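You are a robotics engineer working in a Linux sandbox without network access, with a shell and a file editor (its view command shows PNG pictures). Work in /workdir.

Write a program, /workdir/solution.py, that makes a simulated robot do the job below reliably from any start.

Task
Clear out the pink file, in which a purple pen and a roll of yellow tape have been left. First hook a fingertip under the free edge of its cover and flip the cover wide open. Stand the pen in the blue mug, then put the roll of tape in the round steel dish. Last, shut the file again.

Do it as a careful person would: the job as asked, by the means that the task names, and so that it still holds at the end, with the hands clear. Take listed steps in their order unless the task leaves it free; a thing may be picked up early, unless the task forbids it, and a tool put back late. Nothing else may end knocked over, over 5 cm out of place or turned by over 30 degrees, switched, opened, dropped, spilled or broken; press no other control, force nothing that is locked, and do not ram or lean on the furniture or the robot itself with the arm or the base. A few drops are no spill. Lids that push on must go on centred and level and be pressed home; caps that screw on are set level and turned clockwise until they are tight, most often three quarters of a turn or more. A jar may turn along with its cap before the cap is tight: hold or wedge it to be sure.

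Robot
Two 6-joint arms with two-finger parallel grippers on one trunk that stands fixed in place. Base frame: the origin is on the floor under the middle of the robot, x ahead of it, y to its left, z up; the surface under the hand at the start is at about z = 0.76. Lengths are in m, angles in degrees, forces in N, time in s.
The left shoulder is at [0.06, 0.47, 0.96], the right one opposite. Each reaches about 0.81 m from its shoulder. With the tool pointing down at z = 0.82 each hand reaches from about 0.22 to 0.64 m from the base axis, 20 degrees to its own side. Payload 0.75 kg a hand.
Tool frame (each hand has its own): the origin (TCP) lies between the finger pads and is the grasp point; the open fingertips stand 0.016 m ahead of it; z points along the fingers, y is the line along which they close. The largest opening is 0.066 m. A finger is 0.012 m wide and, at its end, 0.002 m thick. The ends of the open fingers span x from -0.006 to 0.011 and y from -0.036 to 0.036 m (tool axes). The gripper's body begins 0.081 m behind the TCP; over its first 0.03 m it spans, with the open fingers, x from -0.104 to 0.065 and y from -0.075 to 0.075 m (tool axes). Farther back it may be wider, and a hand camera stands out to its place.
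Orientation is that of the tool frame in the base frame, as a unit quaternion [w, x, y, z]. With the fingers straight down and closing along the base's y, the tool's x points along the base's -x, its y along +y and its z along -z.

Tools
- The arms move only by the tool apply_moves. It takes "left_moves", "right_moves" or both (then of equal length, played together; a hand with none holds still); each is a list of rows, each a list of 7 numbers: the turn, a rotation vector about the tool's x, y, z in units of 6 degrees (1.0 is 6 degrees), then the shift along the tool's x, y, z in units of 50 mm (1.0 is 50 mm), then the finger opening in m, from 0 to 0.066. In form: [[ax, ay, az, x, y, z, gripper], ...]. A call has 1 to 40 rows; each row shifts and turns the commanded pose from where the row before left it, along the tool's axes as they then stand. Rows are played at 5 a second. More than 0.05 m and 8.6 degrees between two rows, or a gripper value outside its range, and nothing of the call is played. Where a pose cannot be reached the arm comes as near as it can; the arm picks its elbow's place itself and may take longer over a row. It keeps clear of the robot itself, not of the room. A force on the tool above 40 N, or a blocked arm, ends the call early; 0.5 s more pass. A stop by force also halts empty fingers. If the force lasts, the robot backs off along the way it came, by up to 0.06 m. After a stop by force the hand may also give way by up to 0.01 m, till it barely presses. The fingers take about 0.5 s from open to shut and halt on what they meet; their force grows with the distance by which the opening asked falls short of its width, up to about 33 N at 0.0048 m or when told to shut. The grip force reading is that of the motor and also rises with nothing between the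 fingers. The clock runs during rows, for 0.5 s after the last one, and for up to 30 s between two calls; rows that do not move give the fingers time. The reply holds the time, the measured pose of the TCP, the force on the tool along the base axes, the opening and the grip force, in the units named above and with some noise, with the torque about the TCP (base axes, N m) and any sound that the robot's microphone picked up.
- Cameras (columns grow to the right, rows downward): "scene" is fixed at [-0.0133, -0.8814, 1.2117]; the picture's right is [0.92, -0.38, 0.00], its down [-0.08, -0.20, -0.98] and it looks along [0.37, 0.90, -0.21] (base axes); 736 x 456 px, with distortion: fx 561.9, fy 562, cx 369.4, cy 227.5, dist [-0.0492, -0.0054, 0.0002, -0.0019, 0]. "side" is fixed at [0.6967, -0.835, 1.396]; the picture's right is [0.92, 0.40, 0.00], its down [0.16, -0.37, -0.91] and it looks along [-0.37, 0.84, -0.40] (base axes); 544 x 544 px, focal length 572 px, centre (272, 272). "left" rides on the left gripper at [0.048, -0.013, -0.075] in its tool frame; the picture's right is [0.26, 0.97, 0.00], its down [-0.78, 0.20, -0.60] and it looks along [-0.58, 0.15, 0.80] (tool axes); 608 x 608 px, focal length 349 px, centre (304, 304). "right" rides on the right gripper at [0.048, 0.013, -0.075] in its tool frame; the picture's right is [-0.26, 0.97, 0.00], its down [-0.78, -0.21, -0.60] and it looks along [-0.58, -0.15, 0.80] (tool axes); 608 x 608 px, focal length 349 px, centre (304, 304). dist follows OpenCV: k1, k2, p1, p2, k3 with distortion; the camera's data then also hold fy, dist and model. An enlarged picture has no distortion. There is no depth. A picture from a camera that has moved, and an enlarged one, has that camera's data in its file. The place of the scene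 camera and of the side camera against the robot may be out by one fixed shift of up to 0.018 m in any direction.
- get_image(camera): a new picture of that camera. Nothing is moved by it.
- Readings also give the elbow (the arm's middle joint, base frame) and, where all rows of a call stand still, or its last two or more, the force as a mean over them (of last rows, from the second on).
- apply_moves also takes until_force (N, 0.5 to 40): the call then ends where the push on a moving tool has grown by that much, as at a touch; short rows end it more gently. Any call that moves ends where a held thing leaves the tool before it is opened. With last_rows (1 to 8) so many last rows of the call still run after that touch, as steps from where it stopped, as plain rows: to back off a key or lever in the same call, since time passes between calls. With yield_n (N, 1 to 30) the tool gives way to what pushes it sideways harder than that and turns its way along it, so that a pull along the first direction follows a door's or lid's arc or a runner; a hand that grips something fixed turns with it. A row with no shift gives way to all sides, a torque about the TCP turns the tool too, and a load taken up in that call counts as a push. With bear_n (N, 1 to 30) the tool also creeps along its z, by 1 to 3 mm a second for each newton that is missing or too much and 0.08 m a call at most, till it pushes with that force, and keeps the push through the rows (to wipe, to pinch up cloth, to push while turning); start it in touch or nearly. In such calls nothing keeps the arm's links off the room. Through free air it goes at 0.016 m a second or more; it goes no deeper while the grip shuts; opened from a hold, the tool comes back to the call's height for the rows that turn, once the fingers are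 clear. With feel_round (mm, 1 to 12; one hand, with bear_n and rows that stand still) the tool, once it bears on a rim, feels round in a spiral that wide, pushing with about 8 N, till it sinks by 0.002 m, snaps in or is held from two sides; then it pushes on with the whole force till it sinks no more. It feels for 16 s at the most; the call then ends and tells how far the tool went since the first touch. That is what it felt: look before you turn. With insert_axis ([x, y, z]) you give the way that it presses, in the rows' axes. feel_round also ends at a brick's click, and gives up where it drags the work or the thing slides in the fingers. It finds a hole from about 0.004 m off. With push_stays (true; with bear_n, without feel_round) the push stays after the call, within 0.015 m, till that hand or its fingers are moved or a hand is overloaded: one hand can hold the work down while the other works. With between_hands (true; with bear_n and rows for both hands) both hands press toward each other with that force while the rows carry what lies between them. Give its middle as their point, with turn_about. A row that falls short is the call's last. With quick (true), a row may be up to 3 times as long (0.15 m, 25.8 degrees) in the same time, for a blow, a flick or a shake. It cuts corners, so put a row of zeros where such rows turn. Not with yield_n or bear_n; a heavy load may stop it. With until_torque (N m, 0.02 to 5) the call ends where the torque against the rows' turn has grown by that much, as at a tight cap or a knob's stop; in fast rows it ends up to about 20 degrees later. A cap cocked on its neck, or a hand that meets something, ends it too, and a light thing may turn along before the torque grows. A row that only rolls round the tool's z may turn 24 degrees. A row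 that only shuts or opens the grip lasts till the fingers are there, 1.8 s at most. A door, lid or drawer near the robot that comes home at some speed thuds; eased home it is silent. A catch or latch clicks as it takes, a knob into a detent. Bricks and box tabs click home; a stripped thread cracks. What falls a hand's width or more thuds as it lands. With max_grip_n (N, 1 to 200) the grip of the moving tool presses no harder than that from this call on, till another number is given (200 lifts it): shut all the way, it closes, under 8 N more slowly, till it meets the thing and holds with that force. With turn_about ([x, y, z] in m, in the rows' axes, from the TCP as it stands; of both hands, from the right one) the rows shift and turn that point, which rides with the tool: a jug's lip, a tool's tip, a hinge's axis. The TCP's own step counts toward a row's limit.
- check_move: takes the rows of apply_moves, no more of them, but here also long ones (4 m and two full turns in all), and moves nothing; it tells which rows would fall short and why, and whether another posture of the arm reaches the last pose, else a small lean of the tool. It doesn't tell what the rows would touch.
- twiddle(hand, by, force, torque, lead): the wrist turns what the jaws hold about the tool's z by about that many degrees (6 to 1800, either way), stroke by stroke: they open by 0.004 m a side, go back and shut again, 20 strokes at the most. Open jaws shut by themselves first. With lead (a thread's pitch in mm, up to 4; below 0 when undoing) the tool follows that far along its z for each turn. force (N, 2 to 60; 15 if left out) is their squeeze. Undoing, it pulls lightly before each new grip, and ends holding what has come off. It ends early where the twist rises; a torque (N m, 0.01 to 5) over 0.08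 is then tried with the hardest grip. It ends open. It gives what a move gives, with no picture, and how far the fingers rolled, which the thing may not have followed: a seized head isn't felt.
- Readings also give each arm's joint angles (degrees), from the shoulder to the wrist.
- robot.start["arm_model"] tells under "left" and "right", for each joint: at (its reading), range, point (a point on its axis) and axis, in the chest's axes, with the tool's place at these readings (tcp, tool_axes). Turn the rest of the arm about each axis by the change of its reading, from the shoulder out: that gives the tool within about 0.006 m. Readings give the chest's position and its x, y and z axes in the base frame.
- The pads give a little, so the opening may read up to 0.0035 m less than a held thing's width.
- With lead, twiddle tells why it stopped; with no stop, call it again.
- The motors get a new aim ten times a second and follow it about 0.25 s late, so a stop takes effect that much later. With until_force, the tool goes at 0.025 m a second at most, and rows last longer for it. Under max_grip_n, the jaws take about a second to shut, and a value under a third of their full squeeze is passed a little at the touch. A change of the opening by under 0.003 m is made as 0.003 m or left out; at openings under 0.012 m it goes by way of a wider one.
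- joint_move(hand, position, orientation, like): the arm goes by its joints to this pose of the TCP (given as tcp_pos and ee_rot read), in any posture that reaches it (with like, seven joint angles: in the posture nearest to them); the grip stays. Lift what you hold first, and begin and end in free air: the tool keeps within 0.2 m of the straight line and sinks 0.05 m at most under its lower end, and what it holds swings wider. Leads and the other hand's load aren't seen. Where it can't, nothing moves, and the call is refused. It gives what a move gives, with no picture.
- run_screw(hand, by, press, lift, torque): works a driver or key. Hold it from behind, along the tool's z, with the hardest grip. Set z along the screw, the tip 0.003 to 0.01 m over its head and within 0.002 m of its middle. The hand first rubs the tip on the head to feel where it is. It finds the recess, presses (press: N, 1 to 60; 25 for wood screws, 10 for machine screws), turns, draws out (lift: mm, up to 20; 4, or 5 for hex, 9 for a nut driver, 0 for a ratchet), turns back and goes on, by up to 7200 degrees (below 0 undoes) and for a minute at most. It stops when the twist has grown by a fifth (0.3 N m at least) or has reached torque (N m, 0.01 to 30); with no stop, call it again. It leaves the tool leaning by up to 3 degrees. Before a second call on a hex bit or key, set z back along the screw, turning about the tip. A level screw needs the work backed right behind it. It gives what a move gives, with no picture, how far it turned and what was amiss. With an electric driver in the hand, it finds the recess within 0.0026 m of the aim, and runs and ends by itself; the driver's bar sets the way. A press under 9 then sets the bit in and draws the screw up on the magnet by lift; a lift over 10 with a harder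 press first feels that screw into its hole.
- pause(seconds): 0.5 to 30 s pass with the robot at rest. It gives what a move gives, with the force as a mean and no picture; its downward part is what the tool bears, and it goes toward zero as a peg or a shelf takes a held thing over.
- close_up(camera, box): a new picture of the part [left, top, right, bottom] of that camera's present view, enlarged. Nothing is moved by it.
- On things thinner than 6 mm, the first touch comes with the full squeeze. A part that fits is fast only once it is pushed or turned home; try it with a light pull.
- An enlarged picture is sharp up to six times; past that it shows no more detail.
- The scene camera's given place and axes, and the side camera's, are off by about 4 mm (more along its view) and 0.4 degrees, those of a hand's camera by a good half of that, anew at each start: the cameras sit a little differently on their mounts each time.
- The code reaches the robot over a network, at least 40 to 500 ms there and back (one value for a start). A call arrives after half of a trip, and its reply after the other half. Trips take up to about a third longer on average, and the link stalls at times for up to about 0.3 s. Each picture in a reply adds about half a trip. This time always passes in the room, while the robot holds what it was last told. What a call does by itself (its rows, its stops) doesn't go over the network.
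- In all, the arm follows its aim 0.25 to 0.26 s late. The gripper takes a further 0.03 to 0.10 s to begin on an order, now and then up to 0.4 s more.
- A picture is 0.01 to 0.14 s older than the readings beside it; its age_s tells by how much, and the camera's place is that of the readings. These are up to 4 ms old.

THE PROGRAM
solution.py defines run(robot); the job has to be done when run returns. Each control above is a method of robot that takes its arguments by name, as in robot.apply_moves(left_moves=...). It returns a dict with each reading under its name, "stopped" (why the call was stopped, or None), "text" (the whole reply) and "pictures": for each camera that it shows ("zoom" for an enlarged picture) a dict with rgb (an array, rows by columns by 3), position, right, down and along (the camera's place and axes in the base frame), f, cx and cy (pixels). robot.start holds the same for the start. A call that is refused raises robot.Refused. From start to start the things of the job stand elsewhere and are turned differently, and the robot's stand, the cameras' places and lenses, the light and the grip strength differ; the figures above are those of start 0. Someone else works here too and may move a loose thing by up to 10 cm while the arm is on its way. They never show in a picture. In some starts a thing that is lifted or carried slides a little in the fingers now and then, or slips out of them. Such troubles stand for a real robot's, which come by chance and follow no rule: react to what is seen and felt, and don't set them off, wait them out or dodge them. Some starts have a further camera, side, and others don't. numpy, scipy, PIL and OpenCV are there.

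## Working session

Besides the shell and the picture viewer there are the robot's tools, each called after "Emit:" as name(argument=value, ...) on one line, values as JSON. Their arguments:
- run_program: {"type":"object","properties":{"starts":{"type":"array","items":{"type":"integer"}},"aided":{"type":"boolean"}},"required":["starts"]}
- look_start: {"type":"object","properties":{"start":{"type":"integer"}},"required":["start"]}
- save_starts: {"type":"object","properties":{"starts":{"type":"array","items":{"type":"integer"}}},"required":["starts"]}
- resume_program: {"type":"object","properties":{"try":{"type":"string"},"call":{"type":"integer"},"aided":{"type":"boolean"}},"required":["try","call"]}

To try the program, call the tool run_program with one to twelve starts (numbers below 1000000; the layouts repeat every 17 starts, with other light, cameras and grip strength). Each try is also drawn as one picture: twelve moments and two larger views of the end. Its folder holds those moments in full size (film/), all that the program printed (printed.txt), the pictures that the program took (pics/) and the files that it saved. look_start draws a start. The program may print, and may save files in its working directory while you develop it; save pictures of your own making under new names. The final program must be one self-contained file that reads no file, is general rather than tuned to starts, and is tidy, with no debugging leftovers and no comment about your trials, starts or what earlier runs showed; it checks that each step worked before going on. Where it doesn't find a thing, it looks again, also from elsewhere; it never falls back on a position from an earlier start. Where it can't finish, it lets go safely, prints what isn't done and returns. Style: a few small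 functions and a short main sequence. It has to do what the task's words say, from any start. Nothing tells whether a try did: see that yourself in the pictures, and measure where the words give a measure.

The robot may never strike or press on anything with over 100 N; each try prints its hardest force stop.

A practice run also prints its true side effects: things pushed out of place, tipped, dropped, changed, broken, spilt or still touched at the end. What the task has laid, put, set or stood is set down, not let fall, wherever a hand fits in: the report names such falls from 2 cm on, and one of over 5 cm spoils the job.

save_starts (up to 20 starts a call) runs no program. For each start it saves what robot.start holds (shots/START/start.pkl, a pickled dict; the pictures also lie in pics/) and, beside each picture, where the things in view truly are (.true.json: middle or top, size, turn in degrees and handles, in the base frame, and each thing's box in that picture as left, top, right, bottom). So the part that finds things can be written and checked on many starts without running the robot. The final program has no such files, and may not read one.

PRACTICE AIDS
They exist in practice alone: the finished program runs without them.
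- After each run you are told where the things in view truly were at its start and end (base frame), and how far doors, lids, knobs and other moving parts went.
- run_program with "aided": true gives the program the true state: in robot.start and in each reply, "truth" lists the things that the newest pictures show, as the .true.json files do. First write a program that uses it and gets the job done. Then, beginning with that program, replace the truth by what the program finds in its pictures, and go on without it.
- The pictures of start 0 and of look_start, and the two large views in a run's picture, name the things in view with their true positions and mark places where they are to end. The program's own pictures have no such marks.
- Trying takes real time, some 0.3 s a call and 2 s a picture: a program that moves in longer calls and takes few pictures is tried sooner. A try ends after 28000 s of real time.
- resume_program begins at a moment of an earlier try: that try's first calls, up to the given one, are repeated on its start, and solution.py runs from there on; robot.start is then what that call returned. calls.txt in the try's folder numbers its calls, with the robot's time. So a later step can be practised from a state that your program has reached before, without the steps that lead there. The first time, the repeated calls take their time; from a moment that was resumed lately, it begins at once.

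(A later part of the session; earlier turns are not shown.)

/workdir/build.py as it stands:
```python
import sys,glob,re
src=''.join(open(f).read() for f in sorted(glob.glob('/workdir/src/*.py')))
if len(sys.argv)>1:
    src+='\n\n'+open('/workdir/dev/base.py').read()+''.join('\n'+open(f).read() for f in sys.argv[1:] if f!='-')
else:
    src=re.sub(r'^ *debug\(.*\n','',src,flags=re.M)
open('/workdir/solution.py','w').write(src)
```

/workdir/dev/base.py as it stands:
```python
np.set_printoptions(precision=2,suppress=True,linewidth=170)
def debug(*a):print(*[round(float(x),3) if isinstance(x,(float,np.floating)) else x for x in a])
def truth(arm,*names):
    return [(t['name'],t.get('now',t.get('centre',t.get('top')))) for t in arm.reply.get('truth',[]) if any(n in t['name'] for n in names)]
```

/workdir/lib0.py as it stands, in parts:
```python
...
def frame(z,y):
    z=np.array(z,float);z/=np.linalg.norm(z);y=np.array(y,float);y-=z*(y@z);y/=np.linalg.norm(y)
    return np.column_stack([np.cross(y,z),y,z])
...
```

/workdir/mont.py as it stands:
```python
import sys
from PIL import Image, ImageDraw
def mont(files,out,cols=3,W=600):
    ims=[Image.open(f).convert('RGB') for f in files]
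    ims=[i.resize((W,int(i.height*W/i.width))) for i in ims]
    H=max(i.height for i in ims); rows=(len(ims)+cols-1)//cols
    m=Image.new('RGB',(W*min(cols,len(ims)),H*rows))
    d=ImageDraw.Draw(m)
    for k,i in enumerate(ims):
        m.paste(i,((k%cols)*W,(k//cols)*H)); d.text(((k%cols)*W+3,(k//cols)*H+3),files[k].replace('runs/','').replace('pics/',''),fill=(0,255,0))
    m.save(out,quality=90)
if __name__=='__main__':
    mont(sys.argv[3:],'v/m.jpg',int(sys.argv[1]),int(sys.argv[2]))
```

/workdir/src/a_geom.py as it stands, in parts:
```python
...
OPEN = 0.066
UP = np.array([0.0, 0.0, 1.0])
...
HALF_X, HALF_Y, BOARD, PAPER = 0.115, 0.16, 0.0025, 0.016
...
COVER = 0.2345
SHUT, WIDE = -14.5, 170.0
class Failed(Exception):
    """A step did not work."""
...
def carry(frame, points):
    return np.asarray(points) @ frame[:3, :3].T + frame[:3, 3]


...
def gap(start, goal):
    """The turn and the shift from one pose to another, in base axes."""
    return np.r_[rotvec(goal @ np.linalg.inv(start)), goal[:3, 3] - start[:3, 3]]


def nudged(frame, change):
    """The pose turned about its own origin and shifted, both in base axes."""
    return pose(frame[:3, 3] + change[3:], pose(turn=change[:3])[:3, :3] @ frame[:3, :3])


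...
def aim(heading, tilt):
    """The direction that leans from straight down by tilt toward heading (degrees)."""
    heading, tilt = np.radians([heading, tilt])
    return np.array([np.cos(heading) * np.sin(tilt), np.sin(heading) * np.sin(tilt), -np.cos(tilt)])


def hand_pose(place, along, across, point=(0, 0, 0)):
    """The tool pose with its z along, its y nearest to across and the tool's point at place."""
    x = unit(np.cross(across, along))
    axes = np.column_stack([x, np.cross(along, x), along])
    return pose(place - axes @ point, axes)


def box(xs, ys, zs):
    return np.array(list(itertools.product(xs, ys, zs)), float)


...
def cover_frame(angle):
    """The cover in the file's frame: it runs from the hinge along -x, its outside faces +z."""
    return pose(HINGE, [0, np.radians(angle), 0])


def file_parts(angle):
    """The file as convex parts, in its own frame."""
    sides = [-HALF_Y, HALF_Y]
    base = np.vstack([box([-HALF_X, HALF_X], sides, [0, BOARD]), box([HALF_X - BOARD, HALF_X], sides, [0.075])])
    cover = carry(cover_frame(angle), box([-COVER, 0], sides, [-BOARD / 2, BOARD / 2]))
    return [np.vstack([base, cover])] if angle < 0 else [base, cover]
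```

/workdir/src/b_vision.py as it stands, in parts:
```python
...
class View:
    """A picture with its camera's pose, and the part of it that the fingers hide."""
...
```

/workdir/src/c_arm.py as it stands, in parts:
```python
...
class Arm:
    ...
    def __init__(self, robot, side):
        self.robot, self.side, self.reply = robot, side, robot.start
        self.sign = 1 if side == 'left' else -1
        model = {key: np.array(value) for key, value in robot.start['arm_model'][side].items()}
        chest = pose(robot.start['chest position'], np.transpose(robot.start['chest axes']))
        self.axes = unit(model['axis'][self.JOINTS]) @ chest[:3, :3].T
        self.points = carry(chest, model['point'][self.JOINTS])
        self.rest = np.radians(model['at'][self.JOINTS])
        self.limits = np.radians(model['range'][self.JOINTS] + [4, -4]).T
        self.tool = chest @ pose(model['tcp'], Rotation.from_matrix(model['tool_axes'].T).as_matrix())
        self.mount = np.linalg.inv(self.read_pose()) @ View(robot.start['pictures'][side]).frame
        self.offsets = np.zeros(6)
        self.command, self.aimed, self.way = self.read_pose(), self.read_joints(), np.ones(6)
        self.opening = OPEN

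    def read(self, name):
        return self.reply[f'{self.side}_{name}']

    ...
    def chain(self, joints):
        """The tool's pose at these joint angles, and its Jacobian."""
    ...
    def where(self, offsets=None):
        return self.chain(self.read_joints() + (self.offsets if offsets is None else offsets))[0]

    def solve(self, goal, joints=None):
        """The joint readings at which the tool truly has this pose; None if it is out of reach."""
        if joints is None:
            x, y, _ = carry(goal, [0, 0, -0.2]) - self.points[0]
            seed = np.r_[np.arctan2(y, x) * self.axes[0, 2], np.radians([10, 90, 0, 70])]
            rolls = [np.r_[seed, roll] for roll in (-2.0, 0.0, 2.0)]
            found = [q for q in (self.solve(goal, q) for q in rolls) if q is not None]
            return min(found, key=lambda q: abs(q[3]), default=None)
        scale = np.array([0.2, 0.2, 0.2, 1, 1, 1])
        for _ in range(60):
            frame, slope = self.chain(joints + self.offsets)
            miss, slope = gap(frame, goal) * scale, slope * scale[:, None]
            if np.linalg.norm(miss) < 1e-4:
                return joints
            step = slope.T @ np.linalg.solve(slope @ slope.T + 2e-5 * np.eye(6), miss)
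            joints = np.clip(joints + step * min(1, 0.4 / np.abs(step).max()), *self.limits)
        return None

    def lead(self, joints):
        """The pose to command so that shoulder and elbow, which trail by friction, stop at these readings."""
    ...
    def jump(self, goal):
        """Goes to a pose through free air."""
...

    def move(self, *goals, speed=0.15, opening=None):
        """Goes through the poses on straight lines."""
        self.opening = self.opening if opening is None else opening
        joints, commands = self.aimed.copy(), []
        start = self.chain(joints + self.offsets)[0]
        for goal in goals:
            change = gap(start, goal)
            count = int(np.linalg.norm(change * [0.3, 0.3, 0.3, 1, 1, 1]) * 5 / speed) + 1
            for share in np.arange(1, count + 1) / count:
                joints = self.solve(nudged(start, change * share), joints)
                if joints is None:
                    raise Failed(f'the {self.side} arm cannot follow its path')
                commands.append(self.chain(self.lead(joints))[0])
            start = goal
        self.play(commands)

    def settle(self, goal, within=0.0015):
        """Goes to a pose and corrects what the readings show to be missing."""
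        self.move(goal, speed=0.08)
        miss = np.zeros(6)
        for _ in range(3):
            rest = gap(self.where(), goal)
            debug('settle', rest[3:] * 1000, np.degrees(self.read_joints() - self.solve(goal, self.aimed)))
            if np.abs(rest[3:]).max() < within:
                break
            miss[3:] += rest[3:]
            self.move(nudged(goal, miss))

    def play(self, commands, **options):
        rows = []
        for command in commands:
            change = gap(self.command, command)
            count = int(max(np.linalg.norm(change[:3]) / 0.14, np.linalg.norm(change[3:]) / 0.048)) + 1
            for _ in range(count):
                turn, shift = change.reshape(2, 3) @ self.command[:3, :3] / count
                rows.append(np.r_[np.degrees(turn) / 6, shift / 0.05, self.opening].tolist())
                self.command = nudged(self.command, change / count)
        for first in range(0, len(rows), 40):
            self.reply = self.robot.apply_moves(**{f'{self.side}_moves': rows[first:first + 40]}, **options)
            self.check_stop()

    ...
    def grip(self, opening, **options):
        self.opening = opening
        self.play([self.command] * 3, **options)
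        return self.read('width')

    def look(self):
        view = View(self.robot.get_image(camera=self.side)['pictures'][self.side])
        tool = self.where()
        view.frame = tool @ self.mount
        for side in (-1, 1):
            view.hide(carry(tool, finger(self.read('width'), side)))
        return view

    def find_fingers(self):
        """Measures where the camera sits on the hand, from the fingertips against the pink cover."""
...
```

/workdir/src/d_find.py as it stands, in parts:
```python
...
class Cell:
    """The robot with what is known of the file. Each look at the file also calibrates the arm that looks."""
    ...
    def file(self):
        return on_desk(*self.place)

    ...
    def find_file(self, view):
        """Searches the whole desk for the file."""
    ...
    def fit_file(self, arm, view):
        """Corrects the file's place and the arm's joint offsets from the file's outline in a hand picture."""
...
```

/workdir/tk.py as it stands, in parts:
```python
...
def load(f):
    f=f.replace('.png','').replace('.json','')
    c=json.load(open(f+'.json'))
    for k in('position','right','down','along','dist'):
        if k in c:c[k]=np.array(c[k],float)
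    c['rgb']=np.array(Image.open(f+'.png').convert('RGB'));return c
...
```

View /workdir/v/m.jpg

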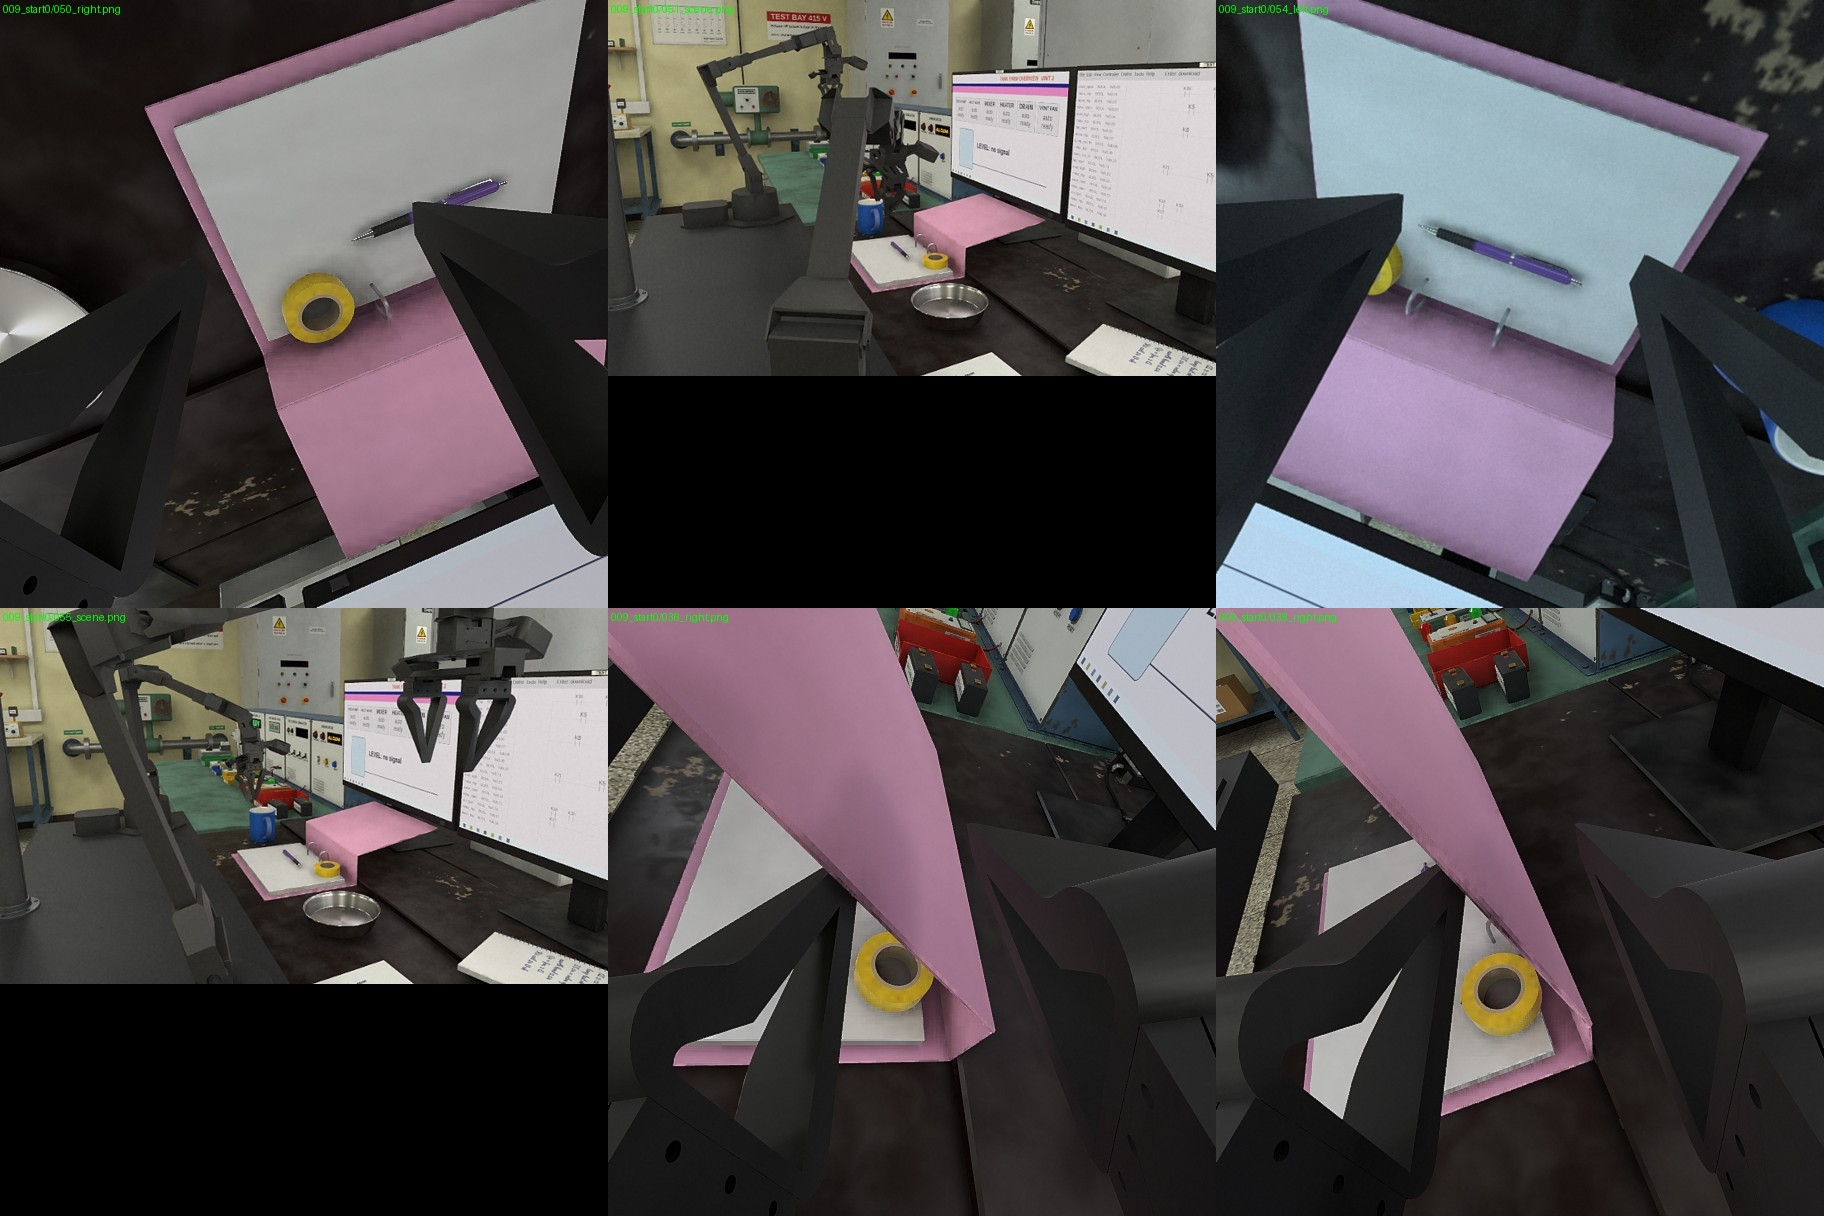

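```bash
cd /workdir && python3 - <<'EOF'
s=open('/workdir/src/c_arm.py').read()
a=s.index('    def move(self');b=s.index('    def settle')
s=s[:a]+'''    def move(self, *goals, speed=0.15, openings=None):
        """Goes through the poses on straight lines."""
        joints, steps = self.aimed.copy(), []
        start = self.chain(joints + self.offsets)[0]
        for goal, opening in zip(goals, [self.opening] * len(goals) if openings is None else openings):
            change = gap(start, goal)
            count = int(np.linalg.norm(change * [0.2, 0.2, 0.2, 1, 1, 1]) * 5 / speed) + 1
            for share in np.arange(1, count + 1) / count:
                joints = self.solve(nudged(start, change * share), joints)
                if joints is None:
                    raise Failed(f'the {self.side} arm cannot follow its path')
                steps.append((joints, opening))
            start = goal
        self.play([(self.chain(self.lead(joints))[0], opening) for joints, opening in steps])

'''+s[b:]
s=s.replace('''    def play(self, commands, **options):
        rows = []
        for command in commands:''','''    def play(self, steps, **options):
        rows = []
        for command, self.opening in steps:''')
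s=s.replace('''        self.opening = opening
        self.play([self.command] * 3, **options)''','''        self.play([(self.command, opening)] * 3, **options)''')
open('/workdir/src/c_arm.py','w').write(s)
s=open('/workdir/src/a_geom.py').read()
a=s.index('def file_parts')
s=s[:a]+'''def file_parts(angle):
    """The file as convex parts, in its own frame."""
    sides = [-HALF_Y, HALF_Y]
    parts = [box([-HALF_X, HALF_X], sides, [0, BOARD]), box([HALF_X - BOARD, HALF_X], sides, [0, 0.075]),
             carry(cover_frame(angle), box([-COVER, 0], sides, [-BOARD / 2, BOARD / 2]))]
    return [np.vstack(parts)] if angle < 0 else parts
'''
open('/workdir/src/a_geom.py','w').write(s)
EOF
cat > dev/d3.py <<'EOF'
import pickle
SWING = np.array([(-14.5, 0.226, 88, 34, -1, 0.015, OPEN),
                  (0, 0.224, 88, 60, -1, 0.016, OPEN),
                  (20, 0.222, 88, 70, -1, 0.017, OPEN),
                  (60, 0.22, 86, 72, -1, 0.018, OPEN),
                  (75, 0.18, 82, 73, -1, 0.038, 0.05),
                  (95, 0.11, 76, 73, 0, 0.042, 0.036),
                  (115, 0.1, 72, 72, 1, 0.042, 0.036),
                  (170, 0.1, 60, 70, 1, 0.042, 0.05),
                  (181, 0.1, 60, 70, 1, 0.042, OPEN)])
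def park(arm):
    arm.jump(hand_pose([0.3,arm.sign*0.5,1.15],-UP,[0,1,0]))
def viewpoint(arm,target,distance):
    for tilt in range(15,60,10):
        goal=hand_pose(target,aim(-90*arm.sign,tilt),[0,1,0],distance*np.array([-0.45,0,0.9]))
        q=arm.solve(goal)
        if q is not None and q[2]>0.8:return goal
def fork(cell,angle,shift=(0,0,0)):
    radius,heading,tilt,side,depth,opening=[np.interp(angle,SWING[:,0],c) for c in SWING.T[1:]]
    edge=carry(cover_frame(angle),[-radius,-HALF_Y,0])+shift
    touch=[0.004,side*(opening/2+0.091*depth+0.001),0.016-depth]
    return cell.file@hand_pose(edge,aim(heading,tilt),cover_frame(np.clip(angle,0,WIDE))[:3,2],touch)
def swing(cell,a,b):
    A=np.linspace(a,b,int(abs(b-a)/2.5)+2)[1:]
    cell.right.move(*[fork(cell,x) for x in A],openings=np.interp(A,SWING[:,0],SWING[:,6]))
    R=cell.right
    debug(b,(gap(fork(cell,b),R.where())[3:]*1000),R.read('joint angles'),truth(R,'cover','lever'),R.reply.get('sound'))
def keep(name,v,arm):
    pickle.dump((v.frame,arm.where(),v.rgb.clip(0,255).astype(np.uint8),v.hidden.astype(np.uint8),arm.reply.get('truth')),open(name+'.pkl','wb'))
def run(robot):
    cell=Cell(robot);R,L=cell.right,cell.left
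    cell.find_file(View(robot.start['pictures']['scene']));debug(cell.place)
    for arm in(L,R):
        if arm is L:park(R)
        arm.jump(viewpoint(arm,carry(cell.file,[0.01,0.02*arm.sign,0.05]),0.15))
        if arm is L:
            cell.find_file(arm.look());debug(cell.place)
            arm.move(viewpoint(arm,carry(cell.file,[0.01,0.02,0.05]),0.14))
        arm.find_fingers();cell.fit_file(arm,arm.look());debug(cell.place*1000,np.degrees(arm.offsets))
        if arm is L:park(L)
    hook=lambda y,z:fork(cell,SHUT,[0,y,z])
    R.move(hook(-0.04,0.08));cell.fit_file(R,R.look());debug(cell.place*1000,np.degrees(R.offsets))
    R.settle(hook(-0.022,0.02));cell.fit_file(R,R.look());debug(cell.place*1000,np.degrees(R.offsets))
    R.settle(hook(-0.012,0.003))
    R.move(hook(0,0.001),speed=0.03);debug(gap(hook(0,0),R.where())[3:]*1000)
    A=[SHUT,0,20,60,75,95,115,145,170,181]
    for a,b in zip(A,A[1:]):swing(cell,a,b);R.look()
    R.move(fork(cell,181,[-0.02,-0.055,0.01]),speed=0.08)
    R.move(fork(cell,181,[-0.08,-0.08,0.12]))
    cell.angle=WIDE;cell.spread[:3,:3]+=np.diag([0.01,0.01,0.04])**2
    R.jump(viewpoint(R,carry(cell.file,[0.03,-0.04,0.02]),0.2));v=R.look();cell.fit_file(R,v);keep('R1',v,R);debug(cell.place*1000)
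    R.jump(fork(cell,181,[-0.08,-0.08,0.12]))
    R.move(fork(cell,181,[-0.02,-0.055,0.01]));R.look()
    R.move(fork(cell,181),speed=0.06)
    A=A[::-1]
    for a,b in zip(A,A[1:]):swing(cell,a,b);R.look()
    R.move(hook(-0.012,0.003),speed=0.03);R.move(hook(-0.04,0.08));R.look()
    park(R)
EOF
python3 build.py dev/d3.py
```

```text
(no output)
```

Emit:
run_program(starts=[0], aided=true)

```text
start 0: the program crashed; ended at 68 s after 56 calls; force stops 0; side effects: pink file cover is still touched; picture: runs/010_start0/film.png
truly, at the start (base frame, m): file cover middle [0.371, 0.15, 0.807], turned to -14.5 degrees (shut -15.0, open 170.0); mug blue top [0.394, 0.441, 0.767], turned -90.0 degrees; insulating tape middle [0.435, 0.055, 0.785], turned -90.0 degrees; parts dish top [0.372, -0.147, 0.774], turned -147.0 degrees; spiral notebook middle [0.31, -0.41, 0.765], turned 6.0 degrees; lever arch file middle [0.37, 0.15, 0.797], turned -180.0 degrees; mug middle [0.394, 0.423, 0.807], turned -90.0 degrees
truly, at the end (base frame, m): file cover middle [0.428, 0.153, 0.938], turned to 60.6 degrees (shut -15.0, open 170.0); pen middle [0.391, 0.173, 0.781], turned -90.0 degrees; mug blue top [0.394, 0.441, 0.767], turned -90.0 degrees; insulating tape middle [0.435, 0.057, 0.785], turned -90.0 degrees; parts dish top [0.372, -0.147, 0.774], turned -147.0 degrees; steel parts dish middle [0.372, -0.147, 0.781], turned -147.0 degrees; lever arch file middle [0.371, 0.153, 0.797], turned 180.0 degrees; left monitor power button middle [0.725, 0.0, 0.894], slid to -0.0 (shut 0.0, open 0.002); mug middle [0.394, 0.423, 0.807], turned -90.0 degrees; monitor middle [0.785, 0.264, 1.014], turned -91.0 degrees
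truly, parts that move: file cover turns from -15 (shut) to 170 (open) degrees: -14.5 at the start, -14.5 to 170 on the way, 60.6 at the end; left monitor power button slides from 0 (shut) to 2 (open) mm: -0 at the start, -0 to -0 on the way, -0 at the end
4.7, 88.6, 39.5, 56.4] [('file cover', 76.8), ('lever arch file', [0.37, 0.152, 0.797])] None
95 [ 0.26 -0.98  0.65] [38.6, 38.8, 0.0, 83.9, 102.3, 35.3, 59.7] [('file cover', 91.6), ('lever arch file', [0.37, 0.152, 0.797])] None
115 [ 2.42 -1.8  -0.56] [39.6, 41.5, 0.0, 81.0, 105.6, 30.6, 77.9] [('file cover', 115.2), ('lever arch file', [0.37, 0.152, 0.797])] None
145 [ 0.83 -2.91 -5.69] [38.7, 48.9, 0.0, 70.7, 103.4, 24.5, 116.2] [('file cover', 146.7), ('lever arch file', [0.37, 0.152, 0.797])] None
170 [ 2.54 -2.56 -4.33] [38.2, 55.5, 0.0, 63.2, 105.0, 19.8, 143.6] [('file cover', 170.0), ('lever arch file', [0.371, 0.153, 0.797])] None
181 [ 0.31 -1.44 -2.26] [38.5, 57.1, 0.0, 61.9, 105.5, 19.8, 143.8] [('file cover', 170.0), ('lever arch file', [0.371, 0.153, 0.797])] None
fit right [-0.22 -0.29 -0.33] [ 0.92 -3.65  0.91] 0.84 4.939
[367.48 152.61 -10.49]
170 [ 1.   -0.94 -5.72] [38.8, 56.1, 0.0, 62.3, -75.7, -23.7, -34.7] [('file cover', 170.0), ('lever arch file', [0.371, 0.153, 0.797])] None
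145 [ 2.16 -4.19 -7.74] [39.0, 49.5, 0.0, 70.0, -76.5, -28.4, -63.0] [('file cover', 148.2), ('lever arch file', [0.371, 0.153, 0.797])] None
115 [ 4.38 -2.68 -3.67] [39.9, 42.2, 0.0, 80.1, -74.9, -34.3, -100.8] [('file cover', 116.1), ('lever arch file', [0.371, 0.153, 0.797])] None
95 [ 1.12 -0.16 -1.74] [39.1, 39.5, 0.0, 83.1, -77.4, -39.1, -119.6] [('file cover', 104.1), ('lever arch file', [0.371, 0.153, 0.797])] None
75 [ 2.3  -1.41 -2.61] [38.8, 30.4, 0.0, 83.9, -91.8, -43.5, -122.4] [('file cover', 91.2), ('lever arch file', [0.371, 0.153, 0.797])] None
60 [ 2.06 -0.76 -1.36] [41.3, 19.5, 0.0, 94.5, -94.1, -44.9, -134.2] [('file cover', 60.8), ('lever arch file', [0.371, 0.153, 0.797])] None
Traceback (most recent call last):
  File "solution.py", line 471, in run
    for a,b in zip(A,A[1:]):swing(cell,a,b);R.look()
                            ~~~~~^^^^^^^^^^
  File "solution.py", line 440, in swing
    cell.right.move(*[fork(cell,x) for x in A],openings=np.interp(A,SWING[:,0],SWING[:,6]))
    ~~~~~~~~~~~~~~~^^^^^^^^^^^^^^^^^^^^^^^^^^^^^^^^^^^^^^^^^^^^^^^^^^^^^^^^^^^^^^^^^^^^^^^^
  File "solution.py", line 282, in move
    raise Failed(f'the {self.side} arm cannot follow its path')
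<run_path>.Failed: the right arm cannot follow its path
```

```bash
cd /workdir && python3 - <<'EOF'
s=open('/workdir/src/c_arm.py').read()
s=s.replace("""        self.tool = chest @""","""        self.limits[0, 4] = np.radians(8)
        self.tool = chest @""")
a=s.index("        if joints is None:\n            x, y, _");b=s.index("        scale = np.array")
s=s[:a]+'''        if joints is None:
            x, y, _ = carry(goal, [0, 0, -0.2]) - self.points[0]
            seeds = np.radians(box([np.degrees(np.arctan2(y, x)) * self.axes[0, 2]], [10], [90], [0, 90, -90], [60], [0, 120, -120]))
            return next((found for found in (self.solve(goal, seed) for seed in seeds) if found is not None), None)
'''+s[b:]
open('/workdir/src/c_arm.py','w').write(s)
s=open('/workdir/src/a_geom.py').read()
s=s.replace('''def box(xs, ys, zs):
    return np.array(list(itertools.product(xs, ys, zs)), float)''','''def box(*ranges):
    return np.array(list(itertools.product(*ranges)), float)''')
open('/workdir/src/a_geom.py','w').write(s)
s=open('dev/d3.py').read()
a=s.index('def viewpoint');b=s.index('def fork')
s=s[:a]+'''def viewpoint(arm,target,distance):
    x,y,_=target-arm.points[0]
    for tilt,turn in box([5,20,35,50],[0,45,-45,90,-90]):
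        heading=np.degrees(np.arctan2(y,x))+turn
        goal=hand_pose(target,aim(heading,tilt),aim(heading+90,90),distance*np.array([-0.45,0,0.9]))
        q=arm.solve(goal)
        if q is not None and q[2]>0.7:return goal
'''+s[b:]
a=s.index("    R.jump(viewpoint(R,carry(cell.file,[0.03,-0.04,0.02]),0.2))");b=s.index("    R.jump(fork(cell,181,[-0.08")
s=s[:a]+'''    for arm,spots in((R,[([0.03,-0.04,0.02],0.2),([0.065,-0.095,0.03],0.1),([0,-0.3,0.04],0.25),([0,-0.3,0.04],0.15)]),(L,[([0.03,0.04,0.02],0.2),([0.02,0.03,0.02],0.1),([0,0.3,0.09],0.22),([0,0.3,0.09],0.13)])):
        for k,(p,d) in enumerate(spots):
            arm.jump(viewpoint(arm,carry(cell.file,p),d));v=arm.look();cell.fit_file(arm,v);keep(f'{arm.side}{k}',v,arm);debug(cell.place*1000)
        park(arm)
'''+s[b:]
s=s.replace("swing(cell,a,b);R.look()","swing(cell,a,b)")
s=s.replace("arm.find_fingers();cell.fit_file(arm,arm.look());","arm.find_fingers();v=arm.look();cell.fit_file(arm,v);keep(arm.side+'P',v,arm);")
open('dev/d3.py','w').write(s)
EOF
sed -i 's/^def debug(\*a):print(/import sys\nLOG=open("log.txt","w",buffering=1)\ndef debug(*a):print(file=LOG,/' dev/base.py && python3 build.py dev/d3.py && cat dev/base.py
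```

```text
np.set_printoptions(precision=2,suppress=True,linewidth=170)
import sys
LOG=open("log.txt","w",buffering=1)
def debug(*a):print(file=LOG,*[round(float(x),3) if isinstance(x,(float,np.floating)) else x for x in a])
def truth(arm,*names):
    return [(t['name'],t.get('now',t.get('centre',t.get('top')))) for t in arm.reply.get('truth',[]) if any(n in t['name'] for n in names)]
```

Emit:
run_program(starts=[1,2,5,7,9,13], aided=true)

```text
start 1: the program ran to its end; ended at 97 s after 62 calls; force stops 0; side effects: none; picture: runs/011_start1/film.png
truly, at the start (base frame, m): file cover middle [0.371, 0.15, 0.807], turned to -14.5 degrees (shut -15.0, open 170.0); mug blue top [0.313, 0.448, 0.767], turned 101.0 degrees; insulating tape middle [0.435, 0.055, 0.785], turned -90.0 degrees; parts dish top [0.263, -0.145, 0.774], turned 22.0 degrees; mug middle [0.31, 0.466, 0.807], turned 101.0 degrees; spiral notebook middle [0.31, -0.41, 0.765], turned 6.0 degrees; lever arch file middle [0.37, 0.15, 0.797], turned -180.0 degrees
truly, at the end (base frame, m): file cover middle [0.371, 0.152, 0.807], turned to -14.5 degrees (shut -15.0, open 170.0); pen middle [0.39, 0.172, 0.781], turned -90.0 degrees; mug blue top [0.313, 0.448, 0.767], turned 101.0 degrees; insulating tape middle [0.435, 0.057, 0.785], turned -90.0 degrees; parts dish top [0.263, -0.145, 0.774], turned 22.0 degrees; mug middle [0.31, 0.466, 0.807], turned 101.0 degrees; spiral notebook middle [0.31, -0.41, 0.765], turned 6.0 degrees
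truly, parts that move: file cover turns from -15 (shut) to 170 (open) degrees: -14.5 at the start, -14.5 to 170 on the way, -14.5 at the end; left monitor power button slides from 0 (shut) to 2 (open) mm: -0 at the start, -0 to -0 on the way, -0 at the end

start 2: the program ran to its end; ended at 110 s after 65 calls; force stops 0; side effects: none; picture: runs/011_start2/film.png
truly, at the start (base frame, m): file cover middle [0.371, -0.15, 0.807], turned to -14.5 degrees (shut -15.0, open 170.0); mug blue top [0.314, 0.154, 0.767], turned -30.0 degrees; insulating tape middle [0.435, -0.245, 0.785], turned -90.0 degrees; parts dish top [0.375, -0.419, 0.774], turned -6.0 degrees; lever arch file middle [0.37, -0.15, 0.797], turned 180.0 degrees
truly, at the end (base frame, m): file cover middle [0.372, -0.146, 0.807], turned to -14.5 degrees (shut -15.0, open 170.0); pen middle [0.423, -0.083, 0.781], turned -91.0 degrees; mug blue top [0.314, 0.154, 0.767], turned -30.0 degrees; insulating tape middle [0.435, -0.242, 0.785], turned -90.0 degrees; parts dish top [0.375, -0.419, 0.774], turned -6.0 degrees; steel parts dish middle [0.375, -0.419, 0.781], turned -6.0 degrees; spiral notebook middle [0.31, -0.71, 0.765], turned 6.0 degrees; standby battery middle [0.53, 0.39, 0.788], turned -87.0 degrees
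truly, parts that move: file cover turns from -15 (shut) to 170 (open) degrees: -14.5 at the start, -14.5 to 170 on the way, -14.5 at the end; left monitor power button slides from 0 (shut) to 2 (open) mm: -0 at the start, -0 to -0 on the way, -0 at the end

start 5: the program ran to its end; ended at 102 s after 62 calls; force stops 0; side effects: none; picture: runs/011_start5/film.png
truly, at the start (base frame, m): file cover middle [0.371, -0.15, 0.807], turned to -14.5 degrees (shut -15.0, open 170.0); mug blue top [0.344, 0.097, 0.767], turned 162.0 degrees; insulating tape middle [0.435, -0.245, 0.785], turned -90.0 degrees; parts dish top [0.432, -0.48, 0.774], turned -78.0 degrees; lever arch file middle [0.37, -0.15, 0.797], turned -180.0 degrees; standby battery middle [0.53, 0.39, 0.788], turned -87.0 degrees; steel parts dish middle [0.432, -0.48, 0.781], turned -78.0 degrees
truly, at the end (base frame, m): file cover middle [0.372, -0.147, 0.807], turned to -14.5 degrees (shut -15.0, open 170.0); mug blue top [0.344, 0.097, 0.767], turned 162.0 degrees; insulating tape middle [0.436, -0.242, 0.785], turned -90.0 degrees; parts dish top [0.432, -0.48, 0.774], turned -78.0 degrees; steel parts dish middle [0.432, -0.48, 0.781], turned -78.0 degrees; spiral notebook middle [0.31, -0.71, 0.765], turned 6.0 degrees
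truly, parts that move: file cover turns from -15 (shut) to 170 (open) degrees: -14.5 at the start, -14.5 to 170 on the way, -14.5 at the end; left monitor power button slides from 0 (shut) to 2 (open) mm: -0 at the start, -0 to -0 on the way, -0 at the end

start 7: the program crashed; ended at 35 s after 24 calls; force stops 0; side effects: pink file cover is still touched; picture: runs/011_start7/film.png
truly, at the start (base frame, m): file cover middle [0.371, 0.2, 0.807], turned to -14.5 degrees (shut -15.0, open 170.0); mug blue top [0.345, 0.544, 0.767], turned -159.0 degrees; insulating tape middle [0.435, 0.105, 0.785], turned -90.0 degrees; parts dish top [0.355, -0.119, 0.774], turned -1.0 degrees; spiral notebook middle [0.31, -0.36, 0.765], turned 6.0 degrees; lever arch file middle [0.37, 0.2, 0.797], turned -180.0 degrees; mug middle [0.328, 0.538, 0.807], turned -159.0 degrees
truly, at the end (base frame, m): file cover middle [0.581, 0.2, 0.901], turned to 145.8 degrees (shut -15.0, open 170.0); pen middle [0.39, 0.221, 0.781], turned -90.0 degrees; mug blue top [0.345, 0.544, 0.767], turned -159.0 degrees; insulating tape middle [0.435, 0.106, 0.785], turned -90.0 degrees; parts dish top [0.355, -0.119, 0.774], turned -1.0 degrees; left monitor power button middle [0.725, 0.05, 0.894], slid to -0.0 (shut 0.0, open 0.002); lever arch file middle [0.37, 0.201, 0.797], turned 180.0 degrees; steel parts dish middle [0.355, -0.119, 0.781], turned -1.0 degrees; monitor middle [0.785, 0.314, 1.014], turned -91.0 degrees; mug middle [0.328, 0.538, 0.807], turned -159.0 degrees; polystyrene block middle [0.945, -0.01, 0.798], turned -90.0 degrees
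truly, parts that move: file cover turns from -15 (shut) to 170 (open) degrees: -14.5 at the start, -14.5 to 145.8 on the way, 145.8 at the end; left monitor power button slides from 0 (shut) to 2 (open) mm: -0 at the start, -0 to -0 on the way, -0 at the end
Traceback (most recent call last):
  File "solution.py", line 465, in run
    for a,b in zip(A,A[1:]):swing(cell,a,b)
                            ~~~~~^^^^^^^^^^
  File "solution.py", line 443, in swing
    cell.right.move(*[fork(cell,x) for x in A],openings=np.interp(A,SWING[:,0],SWING[:,6]))
    ~~~~~~~~~~~~~~~^^^^^^^^^^^^^^^^^^^^^^^^^^^^^^^^^^^^^^^^^^^^^^^^^^^^^^^^^^^^^^^^^^^^^^^^
  File "solution.py", line 281, in move
    raise Failed(f'the {self.side} arm cannot follow its path')
<run_path>.Failed: the right arm cannot follow its path

start 9: the program ran to its end; ended at 106 s after 62 calls; force stops 0; side effects: none; picture: runs/011_start9/film.png
truly, at the start (base frame, m): file cover middle [0.371, 0.1, 0.807], turned to -14.5 degrees (shut -15.0, open 170.0); mug blue top [0.462, 0.375, 0.767], turned -89.0 degrees; insulating tape middle [0.435, 0.005, 0.785], turned -90.0 degrees; parts dish top [0.336, -0.188, 0.774], turned -33.0 degrees; steel parts dish middle [0.336, -0.188, 0.781], turned -33.0 degrees; lever arch file middle [0.37, 0.1, 0.797], turned -180.0 degrees; mug middle [0.462, 0.357, 0.807], turned -89.0 degrees
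truly, at the end (base frame, m): file cover middle [0.371, 0.103, 0.807], turned to -14.5 degrees (shut -15.0, open 170.0); pen middle [0.39, 0.123, 0.781], turned -90.0 degrees; mug blue top [0.462, 0.375, 0.767], turned -89.0 degrees; insulating tape middle [0.434, 0.007, 0.785], turned -90.0 degrees; parts dish top [0.336, -0.188, 0.774], turned -33.0 degrees; spiral notebook middle [0.31, -0.46, 0.765], turned 6.0 degrees; mug middle [0.462, 0.357, 0.807], turned -89.0 degrees
truly, parts that move: file cover turns from -15 (shut) to 170 (open) degrees: -14.5 at the start, -14.5 to 170 on the way, -14.5 at the end; left monitor power button slides from 0 (shut) to 2 (open) mm: -0 at the start, -0 to -0 on the way, -0 at the end

start 13: the program ran to its end; ended at 98 s after 66 calls; force stops 0; side effects: none; picture: runs/011_start13/film.png
truly, at the start (base frame, m): file cover middle [0.371, 0.15, 0.807], turned to -14.5 degrees (shut -15.0, open 170.0); mug blue top [0.362, 0.424, 0.767], turned -92.0 degrees; insulating tape middle [0.435, 0.055, 0.785], turned -90.0 degrees; parts dish top [0.389, -0.171, 0.774], turned -117.0 degrees; spiral notebook middle [0.31, -0.41, 0.765], turned 6.0 degrees; lever arch file middle [0.37, 0.15, 0.797], turned -180.0 degrees; mug middle [0.361, 0.406, 0.807], turned -92.0 degrees
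truly, at the end (base frame, m): file cover middle [0.371, 0.152, 0.807], turned to -14.5 degrees (shut -15.0, open 170.0); pen middle [0.39, 0.172, 0.781], turned -90.0 degrees; mug blue top [0.362, 0.424, 0.767], turned -92.0 degrees; insulating tape middle [0.435, 0.057, 0.785], turned -90.0 degrees; parts dish top [0.389, -0.171, 0.774], turned -117.0 degrees; mug middle [0.361, 0.406, 0.807], turned -92.0 degrees; spiral notebook middle [0.31, -0.41, 0.765], turned 6.0 degrees
truly, parts that move: file cover turns from -15 (shut) to 170 (open) degrees: -14.5 at the start, -14.5 to 170 on the way, -14.5 at the end; left monitor power button slides from 0 (shut) to 2 (open) mm: -0 at the start, -0 to -0 on the way, -0 at the end
```

```bash
cd /workdir && cat runs/011_start2/log.txt | cut -c1-200; echo; tail -8 runs/011_start7/log.txt | cut -c1-200; ls runs/011_start2; cat > mk.py <<'EOF'
import sys,pickle,numpy as np
from PIL import Image
from mont import mont
fs=[]
for f in sys.argv[3:]:
    o='v/'+f.replace('runs/','').replace('/','_').replace('.pkl','.png')
    Image.fromarray(pickle.load(open(f,'rb'))[2]).save(o);fs.append(o)
mont(fs,'v/m.jpg',int(sys.argv[1]),int(sys.argv[2]))
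EOF
python3 mk.py 6 300 $(for s in 1 2 5 9 13; do for n in right1 right2 right3 left1 left2 left3; do echo runs/011_start$s/$n.pkl; done; done)
```

```text
[ 0.37 -0.14  0.  ]
[ 0.38 -0.16  0.17]
fingers [ 1.78 -1.23  0.51] 0.64
fit left [ 1.31 -2.91  7.32] [-20.12 -26.32  -2.72] 0.975 3.109
[ 383.11 -137.41   42.63] [-0.24  0.19  0.06 -3.39  0.08  0.35]
fingers [-1.26  2.33 -0.89] 0.651
fit right [-1.06 -0.8   3.2 ] [17.11  9.58 -1.96] 0.983 2.197
[ 366.81 -146.32   17.43] [ 1.32  0.4  -0.17 -1.45 -0.15  0.13]
fit right [0.46 0.41 0.23] [3.23 0.64 0.84] 0.983 5.702
[ 365.16 -147.07    9.82] [ 1.31  0.41 -0.26 -1.1   0.28  0.34]
settle [ 1.77  0.14 -0.91] [ 0.25 -0.52  0.27 -0.47 -0.13  0.79]
settle [-1.9  -0.81  0.11] [ 0.15  0.17 -0.24  0.32 -0.23 -0.11]
settle [ 0.1  -0.09  0.29] [ 0.15 -0.03  0.06  0.12 -0.23  0.19]
fit right [ 0.2  -0.17  0.23] [0.17 1.04 0.02] 0.992 3.908
[ 366.01 -146.99   12.33] [ 1.32  0.63 -0.62 -1.14  0.5   0.07]
settle [-1.47 -0.01 -1.54] [-0.15 -0.27 -0.13 -0.27  0.13  0.17]
settle [ 0.66 -0.54  0.77] [ 0.05  0.23  0.16  0.92  0.03 -0.72]
[ 0.42 -1.59  0.12]
0 [ 0.26  0.41 -1.15] [1.0, 6.7, 0.0, 153.4, 82.8, 59.6, -66.8] [('file cover', -0.1), ('lever arch file', [0.371, -0.147, 0.797])] None
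20 [-0.51 -1.23 -0.65] [-5.1, -0.8, 0.0, 146.9, 77.3, 73.9, -34.1] [('file cover', 20.1), ('lever arch file', [0.371, -0.147, 0.797])] None
60 [-0.48 -0.84 -1.66] [-5.2, 2.9, 0.0, 118.2, 75.0, 80.7, 29.6] [('file cover', 60.1), ('lever arch file', [0.371, -0.147, 0.797])] None
75 [ 0.37 -2.38 -1.22] [-2.7, 14.4, 0.0, 109.7, 79.8, 75.2, 41.0] [('file cover', 77.5), ('lever arch file', [0.371, -0.147, 0.797])] None
95 [-1.18 -0.45 -2.11] [-1.1, 24.7, 0.0, 110.8, 88.0, 68.0, 47.9] [('file cover', 103.6), ('lever arch file', [0.371, -0.147, 0.797])] None
115 [-1.64 -2.27 -1.51] [0.6, 25.8, 0.0, 110.8, 91.7, 63.3, 66.1] [('file cover', 112.7), ('lever arch file', [0.371, -0.147, 0.797])] None
145 [ 1.11 -4.54 -2.18] [2.1, 32.0, 0.0, 103.2, 96.3, 56.4, 100.3] [('file cover', 145.1), ('lever arch file', [0.371, -0.147, 0.797])] None
170 [ 0.98 -5.8  -2.46] [2.8, 37.9, 0.0, 98.9, 101.5, 51.8, 125.7] [('file cover', 168.9), ('lever arch file', [0.371, -0.146, 0.797])] None
181 [ 0.78 -1.54 -1.53] [3.7, 39.7, 0.0, 98.1, 103.0, 51.5, 124.6] [('file cover', 170.0), ('lever arch file', [0.371, -0.146, 0.797])] None
fit right [-0.19 -0.36  0.02] [ 0.52 -5.57  1.19] 0.984 5.223
[ 366.94 -141.49   11.02]
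fit right [-0.01 -0.08  0.12] [1.04 1.07 0.57] 0.982 1.775
[ 366.31 -142.36    8.62]
fit right [-0.1   0.18  0.04] [-0.41  0.37 -0.98] 0.977 1.379
[ 365.82 -142.92    8.88]
fit right [-0.08 -0.09  0.03] [-0.   -0.41  0.21] 0.948 0.643
[ 365.87 -142.84    9.21]
fit left [-0.5   0.2   0.05] [-5.13  0.76  2.2 ] 0.876 4.315
[ 368.78 -145.36    0.36]
fit left [ 0.18 -0.09 -0.02] [-0.39  1.56 -1.23] 0.803 2.612
[ 369.47 -145.88   -1.84]
fit left [-0.18 -0.08  0.03] [-3.75  1.4  -0.13] 0.99 8.684
[ 370.75 -146.42   -6.95]
fit left [-0.05  0.01 -0.18] [ 0.37  0.61 -1.11] 0.995 2.449
[ 370.81 -146.75   -5.5 ]
170 [-0.93  0.42 -5.08] [3.7, 38.3, 0.0, 99.0, 102.7, 51.1, 125.3] [('file cover', 168.7), ('lever arch file', [0.371, -0.146, 0.797])] None
145 [-0.23  0.7  -3.57] [3.0, 32.2, 0.0, 103.5, 97.8, 55.5, 100.7] [('file cover', 144.1), ('lever arch file', [0.371, -0.146, 0.797])] None
115 [ 0.5   0.17 -0.99] [1.3, 25.9, 0.0, 110.9, 93.5, 62.1, 66.3] [('file cover', 114.0), ('lever arch file', [0.371, -0.146, 0.797])] None
95 [-1.44  0.71 -2.36] [-0.6, 24.6, 0.0, 111.3, 89.3, 67.0, 47.9] [('file cover', 103.9), ('lever arch file', [0.371, -0.146, 0.797])] None
75 [-0.08 -0.24 -0.54] [-2.0, 13.9, 0.0, 110.5, 81.1, 73.6, 41.4] [('file cover', 91.0), ('lever arch file', [0.371, -0.146, 0.797])] None
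60 [-0.23  0.87  0.16] [-4.5, 2.7, 0.0, 118.5, 76.3, 79.7, 30.1] [('file cover', 60.7), ('lever arch file', [0.371, -0.146, 0.797])] None
20 [-0.53 -1.05 -1.55] [-4.2, -0.4, 0.0, 147.2, 79.0, 73.2, -34.0] [('file cover', 20.1), ('lever arch file', [0.371, -0.146, 0.797])] None
0 [-0.18 -1.32  0.21] [1.2, 7.0, 0.0, 153.9, 84.8, 59.9, -68.1] [('file cover', 0.4), ('lever arch file', [0.371, -0.146, 0.797])] None
-14.5 [ 3.19 -0.35 -0.02] [20.2, 9.8, 0.0, 148.9, 81.5, 30.8, -50.9] [('file cover', -14.0), ('lever arch file', [0.371, -0.146, 0.797])] None

[ 2.62 -3.08 -1.13]
0 [-1.66 -1.03 -5.87] [60.8, 31.7, 0.0, 105.5, 115.5, 29.5, -43.6] [('file cover', -1.0), ('lever arch file', [0.37, 0.201, 0.797])] None
20 [-1.51  0.94 -3.23] [56.1, 25.5, 0.0, 105.4, 114.7, 36.9, -21.2] [('file cover', 19.8), ('lever arch file', [0.37, 0.201, 0.797])] None
60 [-1.52  1.5  -0.98] [44.6, 27.1, 0.0, 82.2, 82.9, 42.4, 52.8] [('file cover', 60.3), ('lever arch file', [0.37, 0.201, 0.797])] None
75 [-2.36  0.7  -0.77] [41.9, 38.3, 0.0, 69.6, 82.9, 41.7, 67.4] [('file cover', 76.8), ('lever arch file', [0.37, 0.201, 0.797])] None
95 [ 0.95 -0.68 -0.11] [41.6, 47.2, 0.0, 67.8, 94.8, 36.2, 72.2] [('file cover', 92.2), ('lever arch file', [0.37, 0.201, 0.797])] None
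115 [ 2.91 -2.73  0.76] [42.5, 49.7, 0.0, 64.5, 95.0, 30.8, 93.9] [('file cover', 115.0), ('lever arch file', [0.37, 0.201, 0.797])] None
145 [ 2.03 -2.21 -3.58] [41.5, 59.2, 0.0, 49.6, 82.7, 25.8, 141.6] [('file cover', 145.8), ('lever arch file', [0.37, 0.201, 0.797])] None
calls.txt
film
film.png
left0.pkl
left1.pkl
left2.pkl
left3.pkl
leftP.pkl
log.txt
pics
printed.txt
right0.pkl
right1.pkl
right2.pkl
right3.pkl
rightP.pkl
solution.py
```

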